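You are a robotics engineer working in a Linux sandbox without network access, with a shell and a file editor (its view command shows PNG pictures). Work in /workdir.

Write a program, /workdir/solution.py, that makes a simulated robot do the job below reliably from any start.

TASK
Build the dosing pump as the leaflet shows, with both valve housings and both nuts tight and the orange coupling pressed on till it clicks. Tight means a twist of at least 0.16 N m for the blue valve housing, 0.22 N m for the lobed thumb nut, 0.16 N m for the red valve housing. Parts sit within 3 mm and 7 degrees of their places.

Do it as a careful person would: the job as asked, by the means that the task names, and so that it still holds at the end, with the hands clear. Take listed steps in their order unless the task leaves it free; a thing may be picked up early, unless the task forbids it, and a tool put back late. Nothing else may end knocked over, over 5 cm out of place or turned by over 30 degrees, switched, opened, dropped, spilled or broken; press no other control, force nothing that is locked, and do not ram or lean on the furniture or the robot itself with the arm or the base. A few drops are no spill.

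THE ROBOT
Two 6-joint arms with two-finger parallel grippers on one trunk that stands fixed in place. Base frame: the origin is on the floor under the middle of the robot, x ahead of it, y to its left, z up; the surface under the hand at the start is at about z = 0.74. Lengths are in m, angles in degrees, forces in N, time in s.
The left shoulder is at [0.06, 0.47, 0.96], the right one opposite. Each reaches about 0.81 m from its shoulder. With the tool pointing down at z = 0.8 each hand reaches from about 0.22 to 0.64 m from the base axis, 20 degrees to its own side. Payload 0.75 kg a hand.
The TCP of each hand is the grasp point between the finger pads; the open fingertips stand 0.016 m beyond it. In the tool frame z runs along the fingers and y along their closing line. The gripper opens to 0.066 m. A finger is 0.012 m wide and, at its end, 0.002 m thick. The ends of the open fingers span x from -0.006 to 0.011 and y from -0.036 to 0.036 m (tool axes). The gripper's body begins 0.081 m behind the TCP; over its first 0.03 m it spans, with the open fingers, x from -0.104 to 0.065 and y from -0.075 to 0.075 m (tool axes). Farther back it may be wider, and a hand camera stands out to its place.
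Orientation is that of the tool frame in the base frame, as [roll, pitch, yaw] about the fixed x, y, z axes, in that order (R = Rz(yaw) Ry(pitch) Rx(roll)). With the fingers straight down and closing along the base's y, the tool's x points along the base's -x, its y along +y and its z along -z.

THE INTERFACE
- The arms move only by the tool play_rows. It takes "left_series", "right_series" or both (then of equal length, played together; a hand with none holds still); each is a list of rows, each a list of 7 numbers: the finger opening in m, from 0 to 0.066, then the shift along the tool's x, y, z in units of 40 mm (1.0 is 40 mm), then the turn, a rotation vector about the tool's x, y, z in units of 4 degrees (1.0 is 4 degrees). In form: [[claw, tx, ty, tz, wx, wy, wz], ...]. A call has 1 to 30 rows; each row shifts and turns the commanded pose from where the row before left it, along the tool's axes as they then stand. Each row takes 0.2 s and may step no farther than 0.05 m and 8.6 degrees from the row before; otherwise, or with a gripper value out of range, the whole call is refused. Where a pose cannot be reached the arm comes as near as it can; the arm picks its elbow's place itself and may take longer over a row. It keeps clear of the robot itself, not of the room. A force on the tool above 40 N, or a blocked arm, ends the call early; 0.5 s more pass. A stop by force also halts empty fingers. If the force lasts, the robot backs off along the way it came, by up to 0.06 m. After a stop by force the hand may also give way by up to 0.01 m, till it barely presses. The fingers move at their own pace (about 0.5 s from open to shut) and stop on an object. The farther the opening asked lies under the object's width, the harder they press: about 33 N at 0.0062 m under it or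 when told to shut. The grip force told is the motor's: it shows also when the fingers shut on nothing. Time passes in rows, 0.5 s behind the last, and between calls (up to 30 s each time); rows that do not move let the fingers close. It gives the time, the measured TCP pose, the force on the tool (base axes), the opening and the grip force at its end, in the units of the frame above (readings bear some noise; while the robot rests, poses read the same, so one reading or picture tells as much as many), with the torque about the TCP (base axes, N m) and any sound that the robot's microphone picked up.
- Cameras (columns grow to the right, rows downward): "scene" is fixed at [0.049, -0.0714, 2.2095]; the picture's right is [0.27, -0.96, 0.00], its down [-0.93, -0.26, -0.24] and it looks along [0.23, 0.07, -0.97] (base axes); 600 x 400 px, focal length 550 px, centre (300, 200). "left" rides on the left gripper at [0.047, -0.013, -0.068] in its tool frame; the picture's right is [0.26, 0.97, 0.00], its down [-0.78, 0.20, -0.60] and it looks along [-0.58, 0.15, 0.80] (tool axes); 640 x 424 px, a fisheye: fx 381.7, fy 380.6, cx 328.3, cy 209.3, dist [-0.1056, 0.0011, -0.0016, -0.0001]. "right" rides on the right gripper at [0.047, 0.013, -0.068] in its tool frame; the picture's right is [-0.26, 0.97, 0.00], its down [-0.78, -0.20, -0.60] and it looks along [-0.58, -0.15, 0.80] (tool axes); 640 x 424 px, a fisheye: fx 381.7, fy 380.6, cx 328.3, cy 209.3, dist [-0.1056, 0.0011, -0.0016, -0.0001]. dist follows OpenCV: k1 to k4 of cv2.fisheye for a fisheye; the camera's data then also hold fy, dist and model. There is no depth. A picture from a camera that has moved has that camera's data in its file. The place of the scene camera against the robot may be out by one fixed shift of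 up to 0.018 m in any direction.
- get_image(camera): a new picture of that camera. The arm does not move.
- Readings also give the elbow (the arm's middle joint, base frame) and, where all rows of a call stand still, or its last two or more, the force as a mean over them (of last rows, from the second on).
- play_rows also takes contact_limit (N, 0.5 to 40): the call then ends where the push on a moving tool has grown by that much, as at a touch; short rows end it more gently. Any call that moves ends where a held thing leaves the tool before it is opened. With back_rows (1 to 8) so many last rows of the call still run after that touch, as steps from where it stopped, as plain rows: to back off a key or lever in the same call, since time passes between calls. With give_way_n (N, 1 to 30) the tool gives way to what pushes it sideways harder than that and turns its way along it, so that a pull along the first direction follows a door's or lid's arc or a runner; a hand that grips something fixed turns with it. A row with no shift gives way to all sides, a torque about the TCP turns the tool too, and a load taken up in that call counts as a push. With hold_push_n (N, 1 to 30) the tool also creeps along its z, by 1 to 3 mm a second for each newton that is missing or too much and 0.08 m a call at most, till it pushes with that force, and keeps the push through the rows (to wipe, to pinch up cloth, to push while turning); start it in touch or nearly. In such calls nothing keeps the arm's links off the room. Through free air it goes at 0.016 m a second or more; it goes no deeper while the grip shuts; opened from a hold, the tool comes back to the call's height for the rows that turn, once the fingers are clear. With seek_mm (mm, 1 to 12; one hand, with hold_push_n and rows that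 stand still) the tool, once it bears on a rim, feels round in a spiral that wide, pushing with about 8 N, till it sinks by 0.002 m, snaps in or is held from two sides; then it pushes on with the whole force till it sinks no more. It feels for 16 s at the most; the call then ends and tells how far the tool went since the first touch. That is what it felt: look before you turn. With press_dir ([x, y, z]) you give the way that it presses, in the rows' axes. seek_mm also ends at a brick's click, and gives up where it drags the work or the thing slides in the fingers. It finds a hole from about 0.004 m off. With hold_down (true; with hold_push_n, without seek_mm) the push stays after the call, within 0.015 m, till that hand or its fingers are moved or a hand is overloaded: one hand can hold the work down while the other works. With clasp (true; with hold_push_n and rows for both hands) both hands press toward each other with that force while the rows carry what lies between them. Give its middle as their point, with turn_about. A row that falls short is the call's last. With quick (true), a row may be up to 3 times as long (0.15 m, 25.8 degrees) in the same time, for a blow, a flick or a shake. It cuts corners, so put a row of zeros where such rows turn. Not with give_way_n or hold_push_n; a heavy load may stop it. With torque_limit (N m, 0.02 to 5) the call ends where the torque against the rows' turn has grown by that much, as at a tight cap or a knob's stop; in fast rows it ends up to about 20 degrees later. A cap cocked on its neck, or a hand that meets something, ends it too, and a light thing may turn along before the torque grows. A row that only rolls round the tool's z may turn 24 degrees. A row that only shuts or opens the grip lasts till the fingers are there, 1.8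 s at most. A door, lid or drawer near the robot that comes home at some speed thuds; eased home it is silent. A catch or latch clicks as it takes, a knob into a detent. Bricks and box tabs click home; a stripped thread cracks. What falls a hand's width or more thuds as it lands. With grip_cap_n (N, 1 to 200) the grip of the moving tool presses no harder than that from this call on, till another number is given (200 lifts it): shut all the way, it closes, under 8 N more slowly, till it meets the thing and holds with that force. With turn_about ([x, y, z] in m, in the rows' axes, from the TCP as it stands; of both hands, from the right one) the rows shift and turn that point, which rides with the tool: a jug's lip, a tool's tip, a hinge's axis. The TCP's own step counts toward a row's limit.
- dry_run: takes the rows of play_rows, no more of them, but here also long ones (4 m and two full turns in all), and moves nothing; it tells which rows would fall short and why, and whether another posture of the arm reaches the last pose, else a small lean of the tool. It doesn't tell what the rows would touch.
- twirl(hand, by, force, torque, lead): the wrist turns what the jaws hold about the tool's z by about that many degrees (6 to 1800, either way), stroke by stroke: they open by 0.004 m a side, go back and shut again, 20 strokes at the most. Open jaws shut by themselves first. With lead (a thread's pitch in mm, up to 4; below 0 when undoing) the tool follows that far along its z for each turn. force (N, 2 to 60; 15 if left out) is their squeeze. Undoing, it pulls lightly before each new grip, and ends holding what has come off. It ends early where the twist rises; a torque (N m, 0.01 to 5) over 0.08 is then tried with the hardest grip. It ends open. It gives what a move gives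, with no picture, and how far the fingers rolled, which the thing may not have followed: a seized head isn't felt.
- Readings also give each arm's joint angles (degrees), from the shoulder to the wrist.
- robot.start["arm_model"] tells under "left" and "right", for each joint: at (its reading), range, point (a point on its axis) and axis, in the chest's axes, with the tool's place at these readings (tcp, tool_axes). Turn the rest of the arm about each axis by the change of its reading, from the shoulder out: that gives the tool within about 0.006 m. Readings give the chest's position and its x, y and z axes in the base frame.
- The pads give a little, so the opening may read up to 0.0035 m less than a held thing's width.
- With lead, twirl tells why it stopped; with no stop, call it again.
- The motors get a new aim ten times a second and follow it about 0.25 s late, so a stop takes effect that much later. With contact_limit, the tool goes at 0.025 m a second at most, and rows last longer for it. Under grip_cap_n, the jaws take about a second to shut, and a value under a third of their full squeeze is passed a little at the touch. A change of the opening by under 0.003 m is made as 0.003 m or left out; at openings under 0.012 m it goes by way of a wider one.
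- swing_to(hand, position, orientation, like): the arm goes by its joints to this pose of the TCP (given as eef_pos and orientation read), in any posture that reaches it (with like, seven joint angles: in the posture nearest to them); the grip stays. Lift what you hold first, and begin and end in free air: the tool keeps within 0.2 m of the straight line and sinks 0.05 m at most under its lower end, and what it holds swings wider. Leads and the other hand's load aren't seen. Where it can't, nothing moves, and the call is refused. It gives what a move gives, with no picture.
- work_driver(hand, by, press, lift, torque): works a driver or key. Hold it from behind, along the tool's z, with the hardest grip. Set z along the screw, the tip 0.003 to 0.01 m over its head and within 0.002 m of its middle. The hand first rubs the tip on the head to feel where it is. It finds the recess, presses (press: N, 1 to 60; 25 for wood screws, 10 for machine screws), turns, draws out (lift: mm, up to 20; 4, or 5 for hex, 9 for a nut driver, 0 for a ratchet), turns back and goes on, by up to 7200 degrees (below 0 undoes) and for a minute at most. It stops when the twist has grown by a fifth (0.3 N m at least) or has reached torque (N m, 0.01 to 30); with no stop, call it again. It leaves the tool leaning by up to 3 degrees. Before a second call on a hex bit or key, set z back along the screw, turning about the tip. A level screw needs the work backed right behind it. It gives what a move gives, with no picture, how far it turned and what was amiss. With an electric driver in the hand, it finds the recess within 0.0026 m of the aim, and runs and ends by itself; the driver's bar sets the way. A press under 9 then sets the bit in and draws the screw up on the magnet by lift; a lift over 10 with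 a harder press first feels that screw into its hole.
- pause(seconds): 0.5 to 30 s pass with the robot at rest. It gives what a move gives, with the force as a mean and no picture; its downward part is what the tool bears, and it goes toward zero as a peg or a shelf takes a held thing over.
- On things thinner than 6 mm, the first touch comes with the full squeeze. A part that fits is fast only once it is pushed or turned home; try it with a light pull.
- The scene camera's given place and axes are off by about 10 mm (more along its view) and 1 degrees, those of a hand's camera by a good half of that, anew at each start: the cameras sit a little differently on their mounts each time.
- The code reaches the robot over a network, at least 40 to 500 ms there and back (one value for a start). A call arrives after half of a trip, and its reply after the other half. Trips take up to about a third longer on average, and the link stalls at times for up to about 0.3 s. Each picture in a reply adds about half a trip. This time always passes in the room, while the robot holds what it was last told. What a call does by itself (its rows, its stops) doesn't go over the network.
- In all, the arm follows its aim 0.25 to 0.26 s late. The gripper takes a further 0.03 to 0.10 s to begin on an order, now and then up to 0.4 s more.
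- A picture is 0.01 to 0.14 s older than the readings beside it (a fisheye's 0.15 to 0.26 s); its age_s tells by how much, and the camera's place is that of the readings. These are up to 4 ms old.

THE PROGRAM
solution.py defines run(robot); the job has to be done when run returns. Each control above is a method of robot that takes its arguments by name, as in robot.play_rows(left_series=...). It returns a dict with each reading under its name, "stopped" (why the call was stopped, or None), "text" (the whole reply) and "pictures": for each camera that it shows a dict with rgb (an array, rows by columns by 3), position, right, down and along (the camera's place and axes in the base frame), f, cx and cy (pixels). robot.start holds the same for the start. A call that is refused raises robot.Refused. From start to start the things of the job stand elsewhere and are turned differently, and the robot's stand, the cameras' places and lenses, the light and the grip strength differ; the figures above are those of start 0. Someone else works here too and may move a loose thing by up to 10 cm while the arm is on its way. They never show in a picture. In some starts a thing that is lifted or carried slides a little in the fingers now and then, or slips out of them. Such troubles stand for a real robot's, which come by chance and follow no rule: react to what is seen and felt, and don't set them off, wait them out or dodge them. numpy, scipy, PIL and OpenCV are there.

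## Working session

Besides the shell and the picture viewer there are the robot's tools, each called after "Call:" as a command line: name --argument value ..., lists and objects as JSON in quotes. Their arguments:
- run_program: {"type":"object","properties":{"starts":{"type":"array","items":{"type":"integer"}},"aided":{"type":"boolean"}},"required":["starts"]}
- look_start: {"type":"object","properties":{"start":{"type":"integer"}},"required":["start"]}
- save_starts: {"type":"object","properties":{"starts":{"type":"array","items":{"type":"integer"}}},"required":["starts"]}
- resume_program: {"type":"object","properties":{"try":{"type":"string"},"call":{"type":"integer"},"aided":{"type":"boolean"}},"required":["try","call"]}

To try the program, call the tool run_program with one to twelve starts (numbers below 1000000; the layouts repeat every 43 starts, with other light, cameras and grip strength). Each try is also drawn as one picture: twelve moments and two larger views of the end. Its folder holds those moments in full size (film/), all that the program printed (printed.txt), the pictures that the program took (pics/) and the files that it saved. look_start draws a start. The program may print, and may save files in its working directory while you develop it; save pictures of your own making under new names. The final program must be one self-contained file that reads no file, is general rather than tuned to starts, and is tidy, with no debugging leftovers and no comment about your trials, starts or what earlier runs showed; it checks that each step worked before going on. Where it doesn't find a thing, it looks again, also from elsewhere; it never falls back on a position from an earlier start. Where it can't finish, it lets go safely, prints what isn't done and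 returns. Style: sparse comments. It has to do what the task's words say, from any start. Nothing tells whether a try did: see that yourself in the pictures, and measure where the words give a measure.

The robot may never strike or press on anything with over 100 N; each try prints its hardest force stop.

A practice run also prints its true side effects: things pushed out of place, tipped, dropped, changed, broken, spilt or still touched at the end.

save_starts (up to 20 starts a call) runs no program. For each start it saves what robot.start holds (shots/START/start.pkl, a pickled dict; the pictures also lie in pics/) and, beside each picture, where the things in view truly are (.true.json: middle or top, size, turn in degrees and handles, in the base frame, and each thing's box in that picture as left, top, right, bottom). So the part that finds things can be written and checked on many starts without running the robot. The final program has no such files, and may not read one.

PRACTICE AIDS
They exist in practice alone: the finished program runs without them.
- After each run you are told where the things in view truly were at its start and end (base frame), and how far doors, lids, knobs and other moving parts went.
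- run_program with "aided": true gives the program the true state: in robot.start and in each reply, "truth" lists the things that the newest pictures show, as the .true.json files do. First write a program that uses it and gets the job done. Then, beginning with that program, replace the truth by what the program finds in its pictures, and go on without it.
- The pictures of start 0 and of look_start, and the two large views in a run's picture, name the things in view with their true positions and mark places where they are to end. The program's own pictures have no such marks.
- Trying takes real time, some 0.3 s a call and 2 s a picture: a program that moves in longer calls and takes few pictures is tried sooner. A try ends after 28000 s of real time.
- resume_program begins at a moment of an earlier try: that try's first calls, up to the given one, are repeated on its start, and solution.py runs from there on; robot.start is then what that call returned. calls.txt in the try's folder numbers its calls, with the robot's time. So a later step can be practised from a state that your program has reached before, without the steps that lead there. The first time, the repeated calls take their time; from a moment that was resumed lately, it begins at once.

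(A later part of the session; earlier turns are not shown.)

Call:
run_program --starts '[1076,1078,1083,1085,1087,1089,1090,1092,1098,1101,1104,1113]'

```text
start 1076: the program ran to its end; ended at 2243 s after 1620 calls; force stops 3, the hardest at 54 N; side effects: none; picture: runs/068_start1076/film.png
truly, at the start (base frame, m): valve seat middle [0.372, 0.05, 0.75], turned 124.0 degrees; valve ball middle [0.414, 0.029, 0.748], turned -39.0 degrees; ball cage middle [0.606, 0.263, 0.751], turned 167.0 degrees; brass spacer middle [0.645, -0.379, 0.745], turned 78.0 degrees; valve seat middle [0.573, 0.216, 0.75], turned -41.0 degrees; valve ball middle [0.457, -0.149, 0.748], turned 124.0 degrees; ball cage middle [0.436, 0.394, 0.751], turned -157.0 degrees; brass spacer middle [0.738, -0.239, 0.745], turned 10.0 degrees; barrel seal middle [0.417, 0.178, 0.744], turned -96.0 degrees; pump barrel middle [0.501, 0.431, 0.777], turned -26.0 degrees; pump piston middle [0.395, -0.085, 0.805], turned 70.0 degrees; rod gland middle [0.56, -0.319, 0.757], turned 170.0 degrees; pump yoke middle [0.384, -0.293, 0.745], turned 83.0 degrees; stroke sleeve middle [0.639, 0.056, 0.751], turned 72.0 degrees; blue valve housing middle [0.636, 0.366, 0.765], turned 16.0 degrees; lobed thumb nut middle [0.475, -0.314, 0.752], turned -163.0 degrees
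truly, at the end (base frame, m): brass spacer middle [0.527, -0.048, 0.874], turned 112.0 degrees; brass spacer middle [0.527, 0.047, 0.873], turned -24.0 degrees; barrel seal middle [0.528, 0.0, 0.772], turned 26.0 degrees; pump barrel middle [0.528, 0.0, 0.813], turned 163.0 degrees; pump piston middle [0.528, -0.001, 0.847], turned 82.0 degrees; rod gland middle [0.528, 0.0, 0.859], turned 61.0 degrees; pump yoke middle [0.527, -0.001, 0.863], turned -90.0 degrees; stroke sleeve middle [0.528, -0.001, 0.887], turned 135.0 degrees; blue valve housing middle [0.528, 0.101, 0.794], turned -15.0 degrees; lobed thumb nut middle [0.528, 0.048, 0.89], turned 92.0 degrees; red valve housing middle [0.527, -0.103, 0.803], turned 95.0 degrees; lobed thumb nut middle [0.528, -0.049, 0.891], turned 148.0 degrees; rod coupling middle [0.528, 0.0, 0.916], turned 61.0 degrees
Done: seat.
Done: ball.
Done: cage.
Done: blue housing.
Done: red housing.
Done: seal.
Done: barrel.
Done: piston.
Done: gland.
Done: yoke.
Done: spacer.
Done: nut.
Done: sleeve.
Done: coupling.
The pump is built.

start 1078: the program ran to its end; ended at 2347 s after 1553 calls; force stops 1, the hardest at 40 N; side effects: none; picture: runs/068_start1078/film.png
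truly, at the start (base frame, m): valve seat middle [0.41, -0.147, 0.75], turned -5.0 degrees; valve ball middle [0.53, 0.316, 0.748], turned -144.0 degrees; ball cage middle [0.306, -0.108, 0.751], turned -105.0 degrees; brass spacer middle [0.297, -0.396, 0.745], turned -93.0 degrees; valve seat middle [0.409, 0.06, 0.75], turned 110.0 degrees; valve ball middle [0.575, 0.111, 0.748], turned 60.0 degrees; ball cage middle [0.405, 0.0, 0.751], turned 89.0 degrees; brass spacer middle [0.438, -0.409, 0.745], turned 22.0 degrees; barrel seal middle [0.391, 0.452, 0.744], turned 26.0 degrees; pump barrel middle [0.329, 0.35, 0.777], turned -34.0 degrees; pump piston middle [0.431, -0.255, 0.805], turned -79.0 degrees; rod gland middle [0.618, -0.029, 0.757], turned -43.0 degrees; pump yoke middle [0.476, -0.322, 0.745], turned 177.0 degrees; stroke sleeve middle [0.572, -0.39, 0.751], turned -121.0 degrees; blue valve housing middle [0.611, 0.267, 0.765], turned -78.0 degrees; lobed thumb nut middle [0.351, -0.015, 0.752], turned -141.0 degrees
truly, at the end (base frame, m): brass spacer middle [0.481, -0.048, 0.873], turned -161.0 degrees; brass spacer middle [0.482, 0.048, 0.874], turned -102.0 degrees; barrel seal middle [0.481, 0.0, 0.772], turned -120.0 degrees; pump barrel middle [0.481, 0.0, 0.813], turned 87.0 degrees; pump piston middle [0.482, 0.0, 0.847], turned -165.0 degrees; rod gland middle [0.481, 0.0, 0.859], turned 5.0 degrees; pump yoke middle [0.481, -0.001, 0.863], turned 89.0 degrees; stroke sleeve middle [0.482, 0.0, 0.887], turned -107.0 degrees; blue valve housing middle [0.481, 0.102, 0.794], turned -100.0 degrees; lobed thumb nut middle [0.481, 0.048, 0.891], turned 72.0 degrees; red valve housing middle [0.48, -0.102, 0.803], turned -60.0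 degrees; lobed thumb nut middle [0.481, -0.048, 0.89], turned -17.0 degrees; rod coupling middle [0.481, 0.0, 0.915], turned 105.0 degrees
Done: seat.
Done: ball.
Done: cage.
Done: blue housing.
Done: red housing.
Done: seal.
Done: barrel.
Done: piston.
Done: gland.
Done: yoke.
Trouble: the spacer has slid in the fingers.
Done: spacer.
Done: nut.
Done: sleeve.
Done: coupling.
The pump is built.

start 1083: the program ran to its end; ended at 2881 s after 1710 calls; force stops 3, the hardest at 52 N; side effects: none; picture: runs/068_start1083/film.png
truly, at the start (base frame, m): valve seat middle [0.346, 0.186, 0.75], turned 133.0 degrees; valve ball middle [0.419, 0.109, 0.748], turned 97.0 degrees; ball cage middle [0.709, 0.27, 0.751], turned -106.0 degrees; brass spacer middle [0.443, -0.422, 0.745], turned 43.0 degrees; valve seat middle [0.633, 0.378, 0.75], turned 2.0 degrees; valve ball middle [0.49, 0.371, 0.748], turned 58.0 degrees; ball cage middle [0.404, 0.362, 0.751], turned 39.0 degrees; brass spacer middle [0.543, 0.097, 0.745], turned 83.0 degrees; barrel seal middle [0.522, 0.205, 0.744], turned 165.0 degrees; pump barrel middle [0.491, 0.477, 0.777], turned 176.0 degrees; pump piston middle [0.423, -0.517, 0.805], turned 88.0 degrees; rod gland middle [0.528, -0.431, 0.757], turned -129.0 degrees; pump yoke middle [0.388, -0.215, 0.745], turned -45.0 degrees; stroke sleeve middle [0.313, -0.454, 0.751], turned -139.0 degrees; blue valve housing middle [0.308, 0.284, 0.765], turned -139.0 degrees; lobed thumb nut middle [0.589, -0.352, 0.752], turned -72.0 degrees
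truly, at the end (base frame, m): brass spacer middle [0.476, -0.049, 0.874], turned 6.0 degrees; brass spacer middle [0.479, 0.047, 0.873], turned 136.0 degrees; barrel seal middle [0.478, -0.002, 0.772], turned -68.0 degrees; pump barrel middle [0.478, -0.001, 0.813], turned 78.0 degrees; pump piston middle [0.478, -0.001, 0.847], turned -26.0 degrees; rod gland middle [0.478, -0.001, 0.859], turned 52.0 degrees; pump yoke middle [0.478, -0.001, 0.863], turned -92.0 degrees; blue valve housing middle [0.48, 0.101, 0.794], turned -154.0 degrees; lobed thumb nut middle [0.477, -0.049, 0.891], turned 134.0 degrees; red valve housing middle [0.475, -0.103, 0.803], turned -15.0 degrees; lobed thumb nut middle [0.479, 0.047, 0.89], turned -114.0 degrees; rod coupling middle [0.478, -0.001, 0.915], turned 167.0 degrees
Trouble: the seat is no longer there.
Done: seat.
Done: ball.
Done: cage.
Done: blue housing.
Done: red housing.
Done: seal.
Done: barrel.
Trouble: the arm was stopped on its way.
Done: piston.
Done: gland.
Done: yoke.
Trouble: the arm was stopped on its way.
Done: spacer.
Done: nut.
Done: sleeve.
Done: coupling.
The pump is built.

start 1085: the program ran to its end; ended at 2201 s after 1415 calls; force stops 1, the hardest at 41 N; side effects: none; picture: runs/068_start1085/film.png
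truly, at the start (base frame, m): valve seat middle [0.459, 0.249, 0.75], turned 143.0 degrees; valve ball middle [0.389, -0.094, 0.748], turned -108.0 degrees; ball cage middle [0.298, -0.107, 0.751], turned 40.0 degrees; brass spacer middle [0.583, -0.389, 0.745], turned 60.0 degrees; valve seat middle [0.579, -0.214, 0.75], turned 144.0 degrees; valve ball middle [0.344, -0.149, 0.748], turned -159.0 degrees; ball cage middle [0.691, 0.115, 0.751], turned -32.0 degrees; brass spacer middle [0.565, -0.604, 0.745], turned 106.0 degrees; barrel seal middle [0.446, 0.34, 0.744], turned -167.0 degrees; pump barrel middle [0.554, 0.172, 0.777], turned 150.0 degrees; pump piston middle [0.361, -0.206, 0.805], turned 150.0 degrees; rod gland middle [0.64, -0.451, 0.757], turned -57.0 degrees; pump yoke middle [0.448, -0.468, 0.745], turned 96.0 degrees; stroke sleeve middle [0.567, 0.018, 0.751], turned -171.0 degrees; blue valve housing middle [0.364, 0.213, 0.765], turned -74.0 degrees; lobed thumb nut middle [0.526, -0.273, 0.752], turned -117.0 degrees
truly, at the end (base frame, m): barrel seal middle [0.481, -0.1, 0.772], turned 53.0 degrees; pump barrel middle [0.482, -0.1, 0.813], turned 140.0 degrees; pump piston middle [0.482, -0.1, 0.847], turned 147.0 degrees; rod gland middle [0.482, -0.1, 0.859], turned -20.0 degrees; pump yoke middle [0.481, -0.1, 0.863], turned -90.0 degrees; stroke sleeve middle [0.482, -0.1, 0.887], turned -25.0 degrees; blue valve housing middle [0.482, 0.002, 0.794], turned -169.0 degrees; lobed thumb nut middle [0.482, -0.052, 0.89], turned 115.0 degrees; red valve housing middle [0.481, -0.202, 0.803], turned 86.0 degrees; lobed thumb nut middle [0.481, -0.148, 0.891], turned 118.0 degrees; rod coupling middle [0.482, -0.1, 0.915],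 turned -139.0 degrees
Done: seat.
Done: ball.
Done: cage.
Done: blue housing.
Done: red housing.
Done: seal.
Done: barrel.
Done: piston.
Done: gland.
Done: yoke.
Done: spacer.
Done: nut.
Done: sleeve.
Done: coupling.
The pump is built.

start 1087: the program ran to its end; ended at 2073 s after 1239 calls; force stops 0; side effects: none; picture: runs/068_start1087/film.png
truly, at the start (base frame, m): valve seat middle [0.585, 0.198, 0.75], turned 71.0 degrees; valve ball middle [0.331, -0.01, 0.748], turned 57.0 degrees; ball cage middle [0.311, 0.194, 0.751], turned -74.0 degrees; brass spacer middle [0.624, -0.377, 0.745], turned -126.0 degrees; valve seat middle [0.333, 0.148, 0.75], turned -17.0 degrees; valve ball middle [0.583, 0.154, 0.748], turned -160.0 degrees; ball cage middle [0.234, -0.021, 0.751], turned -180.0 degrees; brass spacer middle [0.556, -0.096, 0.745], turned 143.0 degrees; barrel seal middle [0.507, 0.032, 0.744], turned -111.0 degrees; pump barrel middle [0.604, 0.048, 0.777], turned 5.0 degrees; pump piston middle [0.269, -0.402, 0.805], turned -45.0 degrees; rod gland middle [0.429, -0.316, 0.757], turned -161.0 degrees; pump yoke middle [0.32, -0.141, 0.745], turned -100.0 degrees; stroke sleeve middle [0.234, -0.233, 0.751], turned -96.0 degrees; blue valve housing middle [0.537, 0.336, 0.765], turned 78.0 degrees; lobed thumb nut middle [0.512, -0.383, 0.752], turned 69.0 degrees
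truly, at the end (base frame, m): brass spacer middle [0.427, -0.148, 0.874], turned -70.0 degrees; brass spacer middle [0.428, -0.053, 0.873], turned 129.0 degrees; barrel seal middle [0.428, -0.101, 0.772], turned -28.0 degrees; pump barrel middle [0.428, -0.101, 0.813], turned -47.0 degrees; pump piston middle [0.428, -0.101, 0.847], turned -21.0 degrees; rod gland middle [0.428, -0.101, 0.859], turned -77.0 degrees; pump yoke middle [0.427, -0.101, 0.863], turned -90.0 degrees; stroke sleeve middle [0.428, -0.101, 0.887], turned 6.0 degrees; blue valve housing middle [0.429, 0.001, 0.794], turned 66.0 degrees; lobed thumb nut middle [0.428, -0.149, 0.892], turned 21.0 degrees; red valve housing middle [0.427, -0.203, 0.803], turned 120.0 degrees; lobed thumb nut middle [0.428, -0.053, 0.89], turned 28.0 degrees; rod coupling middle [0.428, -0.101, 0.914], turned -77.0 degrees
Done: seat.
Done: ball.
Done: cage.
Done: blue housing.
Done: red housing.
Done: seal.
Done: barrel.
Done: piston.
Done: gland.
Done: yoke.
Done: spacer.
Done: nut.
Done: sleeve.
Done: coupling.
The pump is built.

start 1089: the program ran to its end; ended at 2564 s after 1757 calls; force stops 0; side effects: none; picture: runs/068_start1089/film.png
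truly, at the start (base frame, m): valve seat middle [0.368, 0.028, 0.75], turned -32.0 degrees; valve ball middle [0.605, -0.017, 0.748], turned 136.0 degrees; ball cage middle [0.302, -0.086, 0.751], turned 35.0 degrees; brass spacer middle [0.544, -0.151, 0.745], turned -35.0 degrees; valve seat middle [0.523, 0.333, 0.75], turned 45.0 degrees; valve ball middle [0.359, 0.155, 0.748], turned -83.0 degrees; ball cage middle [0.575, 0.085, 0.751], turned 159.0 degrees; brass spacer middle [0.701, -0.298, 0.745], turned -31.0 degrees; barrel seal middle [0.361, 0.226, 0.744], turned -122.0 degrees; pump barrel middle [0.458, 0.295, 0.777], turned 139.0 degrees; pump piston middle [0.493, -0.304, 0.805], turned -35.0 degrees; rod gland middle [0.416, -0.493, 0.757], turned -57.0 degrees; pump yoke middle [0.379, -0.294, 0.745], turned -112.0 degrees; stroke sleeve middle [0.492, -0.367, 0.751], turned -47.0 degrees; blue valve housing middle [0.646, 0.165, 0.765], turned -101.0 degrees; lobed thumb nut middle [0.409, -0.165, 0.752], turned -79.0 degrees
truly, at the end (base frame, m): barrel seal middle [0.422, -0.082, 0.772], turned 178.0 degrees; pump barrel middle [0.422, -0.081, 0.813], turned -138.0 degrees; pump piston middle [0.422, -0.081, 0.848], turned 38.0 degrees; rod gland middle [0.422, -0.081, 0.859], turned -47.0 degrees; pump yoke middle [0.422, -0.082, 0.863], turned -59.0 degrees; stroke sleeve middle [0.492, -0.367, 0.751], turned -47.0 degrees; blue valve housing middle [0.369, 0.005, 0.794], turned -62.0 degrees; lobed thumb nut middle [0.397, -0.041, 0.891], turned -4.0 degrees; red valve housing middle [0.476, -0.168, 0.803], turned -161.0 degrees; lobed thumb nut middle [0.447, -0.122, 0.892], turned -119.0 degrees; rod coupling middle [0.395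, -0.433, 0.752], turned -43.0 degrees
Done: seat.
Done: ball.
Done: cage.
Done: blue housing.
Done: red housing.
Done: seal.
Done: barrel.
Done: piston.
Done: gland.
Done: yoke.
Done: spacer.
Trouble: the base is not where it was.
Trouble: the base is not where it was.
Trouble: the nut is not in its place.
Trouble: the spacer is not in its place.
Trouble: no spacer is to be seen.
Stopped: no spacer is to be seen. Not done: spacer, nut, sleeve, coupling

start 1090: the program ran to its end; ended at 1069 s after 759 calls; force stops 0; side effects: dp housing on the floor; picture: runs/068_start1090/film.png
truly, at the start (base frame, m): valve seat middle [0.275, 0.245, 0.75], turned 142.0 degrees; valve ball middle [0.453, 0.128, 0.748], turned 17.0 degrees; ball cage middle [0.356, 0.274, 0.751], turned -175.0 degrees; brass spacer middle [0.318, -0.478, 0.745], turned 150.0 degrees; valve seat middle [0.6, 0.034, 0.75], turned -102.0 degrees; valve ball middle [0.483, -0.2, 0.748], turned -90.0 degrees; ball cage middle [0.345, 0.335, 0.751], turned -158.0 degrees; brass spacer middle [0.412, -0.251, 0.745], turned 5.0 degrees; barrel seal middle [0.556, 0.179, 0.744], turned -131.0 degrees; pump barrel middle [0.61, 0.364, 0.777], turned -93.0 degrees; pump piston middle [0.324, -0.317, 0.805], turned -179.0 degrees; rod gland middle [0.576, -0.383, 0.757], turned 75.0 degrees; pump yoke middle [0.272, -0.199, 0.745], turned -105.0 degrees; stroke sleeve middle [0.348, -0.396, 0.751], turned -123.0 degrees; blue valve housing middle [0.328, 0.08, 0.765], turned -94.0 degrees; lobed thumb nut middle [0.311, -0.081, 0.752], turned -96.0 degrees
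truly, at the end (base frame, m): brass spacer middle [0.318, -0.478, 0.745], turned 150.0 degrees; valve seat middle [0.43, -0.152, 0.783], turned -26.0 degrees; valve ball middle [0.43, -0.152, 0.796], turned -149.0 degrees; ball cage middle [0.43, -0.152, 0.801], turned 105.0 degrees; brass spacer middle [0.412, -0.251, 0.745], turned 5.0 degrees; barrel seal middle [0.556, 0.179, 0.744], turned -131.0 degrees; pump barrel middle [0.61, 0.364, 0.777], turned -93.0 degrees; pump piston middle [0.324, -0.317, 0.805], turned -179.0 degrees; rod gland middle [0.576, -0.383, 0.757], turned 75.0 degrees; pump yoke middle [0.272, -0.199, 0.745], turned -105.0 degrees; stroke sleeve middle [0.348, -0.396, 0.751], turned -123.0 degrees; blue valve housing middle [0.43, 0.052, 0.794], turned -70.0 degrees; lobed thumb nut middle [0.311, -0.081, 0.752], turned -96.0 degrees; lobed thumb nut middle [0.531, -0.308, 0.752], turned 62.0 degrees; rod coupling middle [0.556, -0.123, 0.752], turned 103.0 degrees
Done: seat.
Done: ball.
Done: cage.
Done: blue housing.
Trouble: the arm was stopped on its way.
Trouble: no red housing is to be seen.
Stopped: no red housing is to be seen. Not done: red housing, seal, barrel, piston, gland, yoke, spacer, nut, sleeve, coupling

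start 1092: the program ran to its end; ended at 1749 s after 1052 calls; force stops 0; side effects: none; picture: runs/068_start1092/film.png
truly, at the start (base frame, m): valve seat middle [0.315, 0.214, 0.75], turned -32.0 degrees; valve ball middle [0.566, 0.146, 0.748], turned -71.0 degrees; ball cage middle [0.542, 0.399, 0.751], turned -11.0 degrees; brass spacer middle [0.451, -0.367, 0.745], turned 148.0 degrees; valve seat middle [0.379, 0.554, 0.75], turned -122.0 degrees; valve ball middle [0.385, 0.489, 0.748], turned 111.0 degrees; ball cage middle [0.618, 0.408, 0.751], turned 52.0 degrees; brass spacer middle [0.397, -0.055, 0.745], turned -155.0 degrees; barrel seal middle [0.382, 0.124, 0.744], turned 51.0 degrees; pump barrel middle [0.629, 0.238, 0.777], turned -1.0 degrees; pump piston middle [0.426, -0.311, 0.805], turned 55.0 degrees; rod gland middle [0.61, 0.052, 0.757], turned -116.0 degrees; pump yoke middle [0.526, -0.223, 0.745], turned -138.0 degrees; stroke sleeve middle [0.353, -0.224, 0.751], turned 85.0 degrees; blue valve housing middle [0.342, 0.271, 0.765], turned -101.0 degrees; lobed thumb nut middle [0.652, -0.209, 0.752], turned -82.0 degrees
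truly, at the end (base frame, m): brass spacer middle [0.451, -0.367, 0.745], turned 148.0 degrees; brass spacer middle [0.397, -0.055, 0.745], turned -155.0 degrees; barrel seal middle [0.48, 0.05, 0.772], turned 42.0 degrees; pump barrel middle [0.48, 0.05, 0.813], turned -21.0 degrees; pump piston middle [0.392, -0.143, 0.805], turned 81.0 degrees; rod gland middle [0.61, 0.052, 0.757], turned -116.0 degrees; pump yoke middle [0.526, -0.223, 0.745], turned -138.0 degrees; stroke sleeve middle [0.353, -0.224, 0.751], turned 85.0 degrees; blue valve housing middle [0.48, 0.152, 0.794], turned -117.0 degrees; lobed thumb nut middle [0.652, -0.209, 0.752], turned -82.0 degrees; red valve housing middle [0.479, -0.052, 0.803], turned 75.0 degrees; lobed thumb nut middle [0.583, -0.036, 0.752], turned -114.0 degrees; rod coupling middle [0.317, -0.166, 0.752], turned -112.0 degrees; ball rest middle [0.445, 0.275, 0.744], turned -90.0 degrees
Done: seat.
Done: ball.
Done: cage.
Done: blue housing.
Trouble: the red housing is no longer there.
Done: red housing.
Done: seal.
Done: barrel.
Trouble: the piston has slid in the fingers.
Trouble: the barrel is not in its place.
Trouble: no barrel is to be seen.
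Stopped: no barrel is to be seen. Not done: barrel, piston, gland, yoke, spacer, nut, sleeve, coupling

start 1098: the program ran to its end; ended at 1928 s after 1341 calls; force stops 2, the hardest at 47 N; side effects: none; picture: runs/068_start1098/film.png
truly, at the start (base frame, m): valve seat middle [0.433, 0.303, 0.75], turned -89.0 degrees; valve ball middle [0.413, 0.2, 0.748], turned -173.0 degrees; ball cage middle [0.284, 0.006, 0.751], turned 129.0 degrees; brass spacer middle [0.225, -0.183, 0.745], turned -66.0 degrees; valve seat middle [0.287, -0.049, 0.75], turned 149.0 degrees; valve ball middle [0.448, 0.019, 0.748], turned -6.0 degrees; ball cage middle [0.25, 0.234, 0.751], turned 134.0 degrees; brass spacer middle [0.423, -0.25, 0.745], turned -118.0 degrees; barrel seal middle [0.274, 0.09, 0.744], turned -174.0 degrees; pump barrel middle [0.552, 0.429, 0.777], turned 22.0 degrees; pump piston middle [0.337, -0.373, 0.805], turned -114.0 degrees; rod gland middle [0.413, -0.328, 0.757], turned 90.0 degrees; pump yoke middle [0.239, -0.331, 0.745], turned -85.0 degrees; stroke sleeve middle [0.387, -0.169, 0.751], turned -165.0 degrees; blue valve housing middle [0.353, 0.46, 0.765], turned -46.0 degrees; lobed thumb nut middle [0.521, -0.321, 0.752], turned 106.0 degrees
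truly, at the end (base frame, m): brass spacer middle [0.376, -0.05, 0.874], turned -93.0 degrees; barrel seal middle [0.377, -0.002, 0.772], turned 99.0 degrees; pump barrel middle [0.377, -0.002, 0.813], turned -48.0 degrees; pump piston middle [0.377, -0.002, 0.847], turned -73.0 degrees; rod gland middle [0.377, -0.002, 0.859], turned 125.0 degrees; pump yoke middle [0.377, -0.002, 0.863], turned -92.0 degrees; stroke sleeve middle [0.377, -0.002, 0.887], turned -175.0 degrees; blue valve housing middle [0.379, 0.1, 0.794], turned -91.0 degrees; lobed thumb nut middle [0.376, -0.05, 0.891], turned -4.0 degrees; red valve housing middle [0.375, -0.104, 0.803], turned 97.0 degrees; lobed thumb nut middle [0.378, 0.046, 0.89], turned -71.0 degrees; rod coupling middle [0.376, -0.003, 0.915], turned 91.0 degrees; ball rest middle [0.345, 0.225, 0.744], turned -90.0 degrees
Done: seat.
Done: ball.
Done: cage.
Done: blue housing.
Trouble: the red housing has slid in the fingers.
Done: red housing.
Done: seal.
Done: barrel.
Done: piston.
Done: gland.
Done: yoke.
Done: spacer.
Done: nut.
Done: sleeve.
Done: coupling.
The pump is built.

start 1101: the program ran to its end; ended at 2615 s after 1781 calls; force stops 0; side effects: none; picture: runs/068_start1101/film.png
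truly, at the start (base frame, m): valve seat middle [0.43, -0.06, 0.75], turned 147.0 degrees; valve ball middle [0.669, 0.086, 0.748], turned -116.0 degrees; ball cage middle [0.472, 0.373, 0.751], turned -6.0 degrees; brass spacer middle [0.481, -0.355, 0.745], turned -36.0 degrees; valve seat middle [0.406, -0.009, 0.75], turned -129.0 degrees; valve ball middle [0.677, 0.208, 0.748], turned -75.0 degrees; ball cage middle [0.416, 0.242, 0.751], turned 6.0 degrees; brass spacer middle [0.348, -0.125, 0.745], turned -49.0 degrees; barrel seal middle [0.584, 0.274, 0.744], turned 71.0 degrees; pump barrel middle [0.676, 0.305, 0.777], turned -120.0 degrees; pump piston middle [0.644, 0.002, 0.805], turned 103.0 degrees; rod gland middle [0.443, -0.146, 0.757], turned 20.0 degrees; pump yoke middle [0.342, -0.306, 0.745], turned -87.0 degrees; stroke sleeve middle [0.71, -0.27, 0.751], turned -24.0 degrees; blue valve housing middle [0.398, 0.302, 0.765], turned 102.0 degrees; lobed thumb nut middle [0.741, -0.367, 0.752], turned -160.0 degrees
truly, at the end (base frame, m): brass spacer middle [0.531, -0.097, 0.874], turned -16.0 degrees; brass spacer middle [0.53, -0.002, 0.873], turned -37.0 degrees; barrel seal middle [0.531, -0.05, 0.772], turned 125.0 degrees; pump barrel middle [0.531, -0.05, 0.813], turned -139.0 degrees; pump piston middle [0.531, -0.05, 0.847], turned 127.0 degrees; rod gland middle [0.531, -0.05, 0.859], turned 103.0 degrees; pump yoke middle [0.531, -0.05, 0.863], turned 90.0 degrees; stroke sleeve middle [0.531, -0.05, 0.887], turned -45.0 degrees; blue valve housing middle [0.531, 0.052, 0.794], turned -4.0 degrees; lobed thumb nut middle [0.531, -0.098, 0.892], turned 174.0 degrees; red valve housing middle [0.531, -0.152, 0.803], turned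 -84.0 degrees; lobed thumb nut middle [0.531, -0.002, 0.89], turned -101.0 degrees; rod coupling middle [0.531, -0.05, 0.915], turned 143.0 degrees
Done: seat.
Done: ball.
Done: cage.
Done: blue housing.
Trouble: the red housing is no longer there.
Trouble: the arm was stopped on its way.
Done: red housing.
Done: seal.
Done: barrel.
Done: piston.
Done: gland.
Done: yoke.
Done: spacer.
Done: nut.
Done: sleeve.
Done: coupling.
The pump is built.

start 1104: the program ran to its end; ended at 1897 s after 1289 calls; force stops 0; side effects: none; picture: runs/068_start1104/film.png
truly, at the start (base frame, m): valve seat middle [0.495, 0.235, 0.75], turned 102.0 degrees; valve ball middle [0.323, 0.015, 0.748], turned 169.0 degrees; ball cage middle [0.503, 0.033, 0.751], turned 156.0 degrees; brass spacer middle [0.437, -0.649, 0.745], turned -36.0 degrees; valve seat middle [0.526, -0.074, 0.75], turned 12.0 degrees; valve ball middle [0.245, -0.099, 0.748], turned -112.0 degrees; ball cage middle [0.245, 0.066, 0.751], turned 28.0 degrees; brass spacer middle [0.528, -0.53, 0.745], turned -136.0 degrees; barrel seal middle [0.295, -0.08, 0.744], turned 92.0 degrees; pump barrel middle [0.321, 0.103, 0.777], turned -95.0 degrees; pump piston middle [0.553, -0.243, 0.805], turned -6.0 degrees; rod gland middle [0.469, -0.388, 0.757], turned -3.0 degrees; pump yoke middle [0.302, -0.287, 0.745], turned -168.0 degrees; stroke sleeve middle [0.363, -0.543, 0.751], turned -20.0 degrees; blue valve housing middle [0.389, 0.319, 0.765], turned -172.0 degrees; lobed thumb nut middle [0.418, -0.456, 0.752], turned -75.0 degrees
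truly, at the end (base frame, m): brass spacer middle [0.425, -0.198, 0.874], turned 12.0 degrees; valve seat middle [0.426, -0.253, 0.783], turned -25.0 degrees; ball cage middle [0.425, -0.253, 0.801], turned 43.0 degrees; barrel seal middle [0.425, -0.151, 0.772], turned -27.0 degrees; pump barrel middle [0.426, -0.151, 0.813], turned -83.0 degrees; pump piston middle [0.426, -0.151, 0.847], turned -6.0 degrees; rod gland middle [0.425, -0.151, 0.859], turned -15.0 degrees; pump yoke middle [0.425, -0.15, 0.863], turned -90.0 degrees; stroke sleeve middle [0.425, -0.15, 0.887], turned 35.0 degrees; blue valve housing middle [0.426, -0.049, 0.794], turned -72.0 degrees; lobed thumb nut middle [0.426, -0.102, 0.89], turned -146.0 degrees; red valve housing middle [0.426, -0.253, 0.803], turned 134.0 degrees; lobed thumb nut middle [0.426, -0.199, 0.891], turned -108.0 degrees; rod coupling middle [0.426, -0.151, 0.914], turned -89.0 degrees
Done: seat.
Done: ball.
Done: cage.
Done: blue housing.
Done: red housing.
Done: seal.
Done: barrel.
Done: piston.
Done: gland.
Done: yoke.
Trouble: the spacer is not in the fingers.
Done: spacer.
Done: nut.
Done: sleeve.
Done: coupling.
The pump is built.

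start 1113: the program ran to its end; ended at 1967 s after 1263 calls; force stops 0; side effects: none; picture: runs/068_start1113/film.png
truly, at the start (base frame, m): valve seat middle [0.51, -0.197, 0.75], turned -2.0 degrees; valve ball middle [0.347, 0.166, 0.748], turned -17.0 degrees; ball cage middle [0.535, -0.077, 0.751], turned -120.0 degrees; brass spacer middle [0.502, -0.124, 0.745], turned 95.0 degrees; valve seat middle [0.28, -0.021, 0.75], turned 132.0 degrees; valve ball middle [0.591, 0.229, 0.748], turned -54.0 degrees; ball cage middle [0.526, 0.027, 0.751], turned -153.0 degrees; brass spacer middle [0.363, -0.003, 0.745], turned 146.0 degrees; barrel seal middle [0.291, 0.175, 0.744], turned -11.0 degrees; pump barrel middle [0.432, 0.247, 0.777], turned -36.0 degrees; pump piston middle [0.308, -0.516, 0.805], turned -94.0 degrees; rod gland middle [0.426, -0.565, 0.757], turned -175.0 degrees; pump yoke middle [0.324, -0.353, 0.745], turned -76.0 degrees; stroke sleeve middle [0.579, -0.32, 0.751], turned -100.0 degrees; blue valve housing middle [0.578, 0.334, 0.765], turned -157.0 degrees; lobed thumb nut middle [0.267, -0.221, 0.752], turned 136.0 degrees
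truly, at the end (base frame, m): brass spacer middle [0.425, -0.149, 0.874], turned -11.0 degrees; barrel seal middle [0.425, -0.102, 0.772], turned -110.0 degrees; pump barrel middle [0.426, -0.101, 0.813], turned 167.0 degrees; pump piston middle [0.426, -0.101, 0.847], turned -34.0 degrees; pump yoke middle [0.426, -0.102, 0.863], turned -90.0 degrees; stroke sleeve middle [0.426, -0.101, 0.887], turned 179.0 degrees; blue valve housing middle [0.426, 0.0, 0.794], turned -170.0 degrees; lobed thumb nut middle [0.426, -0.15, 0.892], turned -2.0 degrees; red valve housing middle [0.425, -0.204, 0.803], turned 85.0 degrees; lobed thumb nut middle [0.426, -0.053, 0.89], turned 49.0 degrees; rod coupling middle [0.426, -0.101, 0.914], turned 112.0 degrees
Done: seat.
Done: ball.
Done: cage.
Done: blue housing.
Done: red housing.
Done: seal.
Done: barrel.
Done: piston.
Done: gland.
Done: yoke.
Done: spacer.
Done: nut.
Done: sleeve.
Done: coupling.
The pump is built.
```

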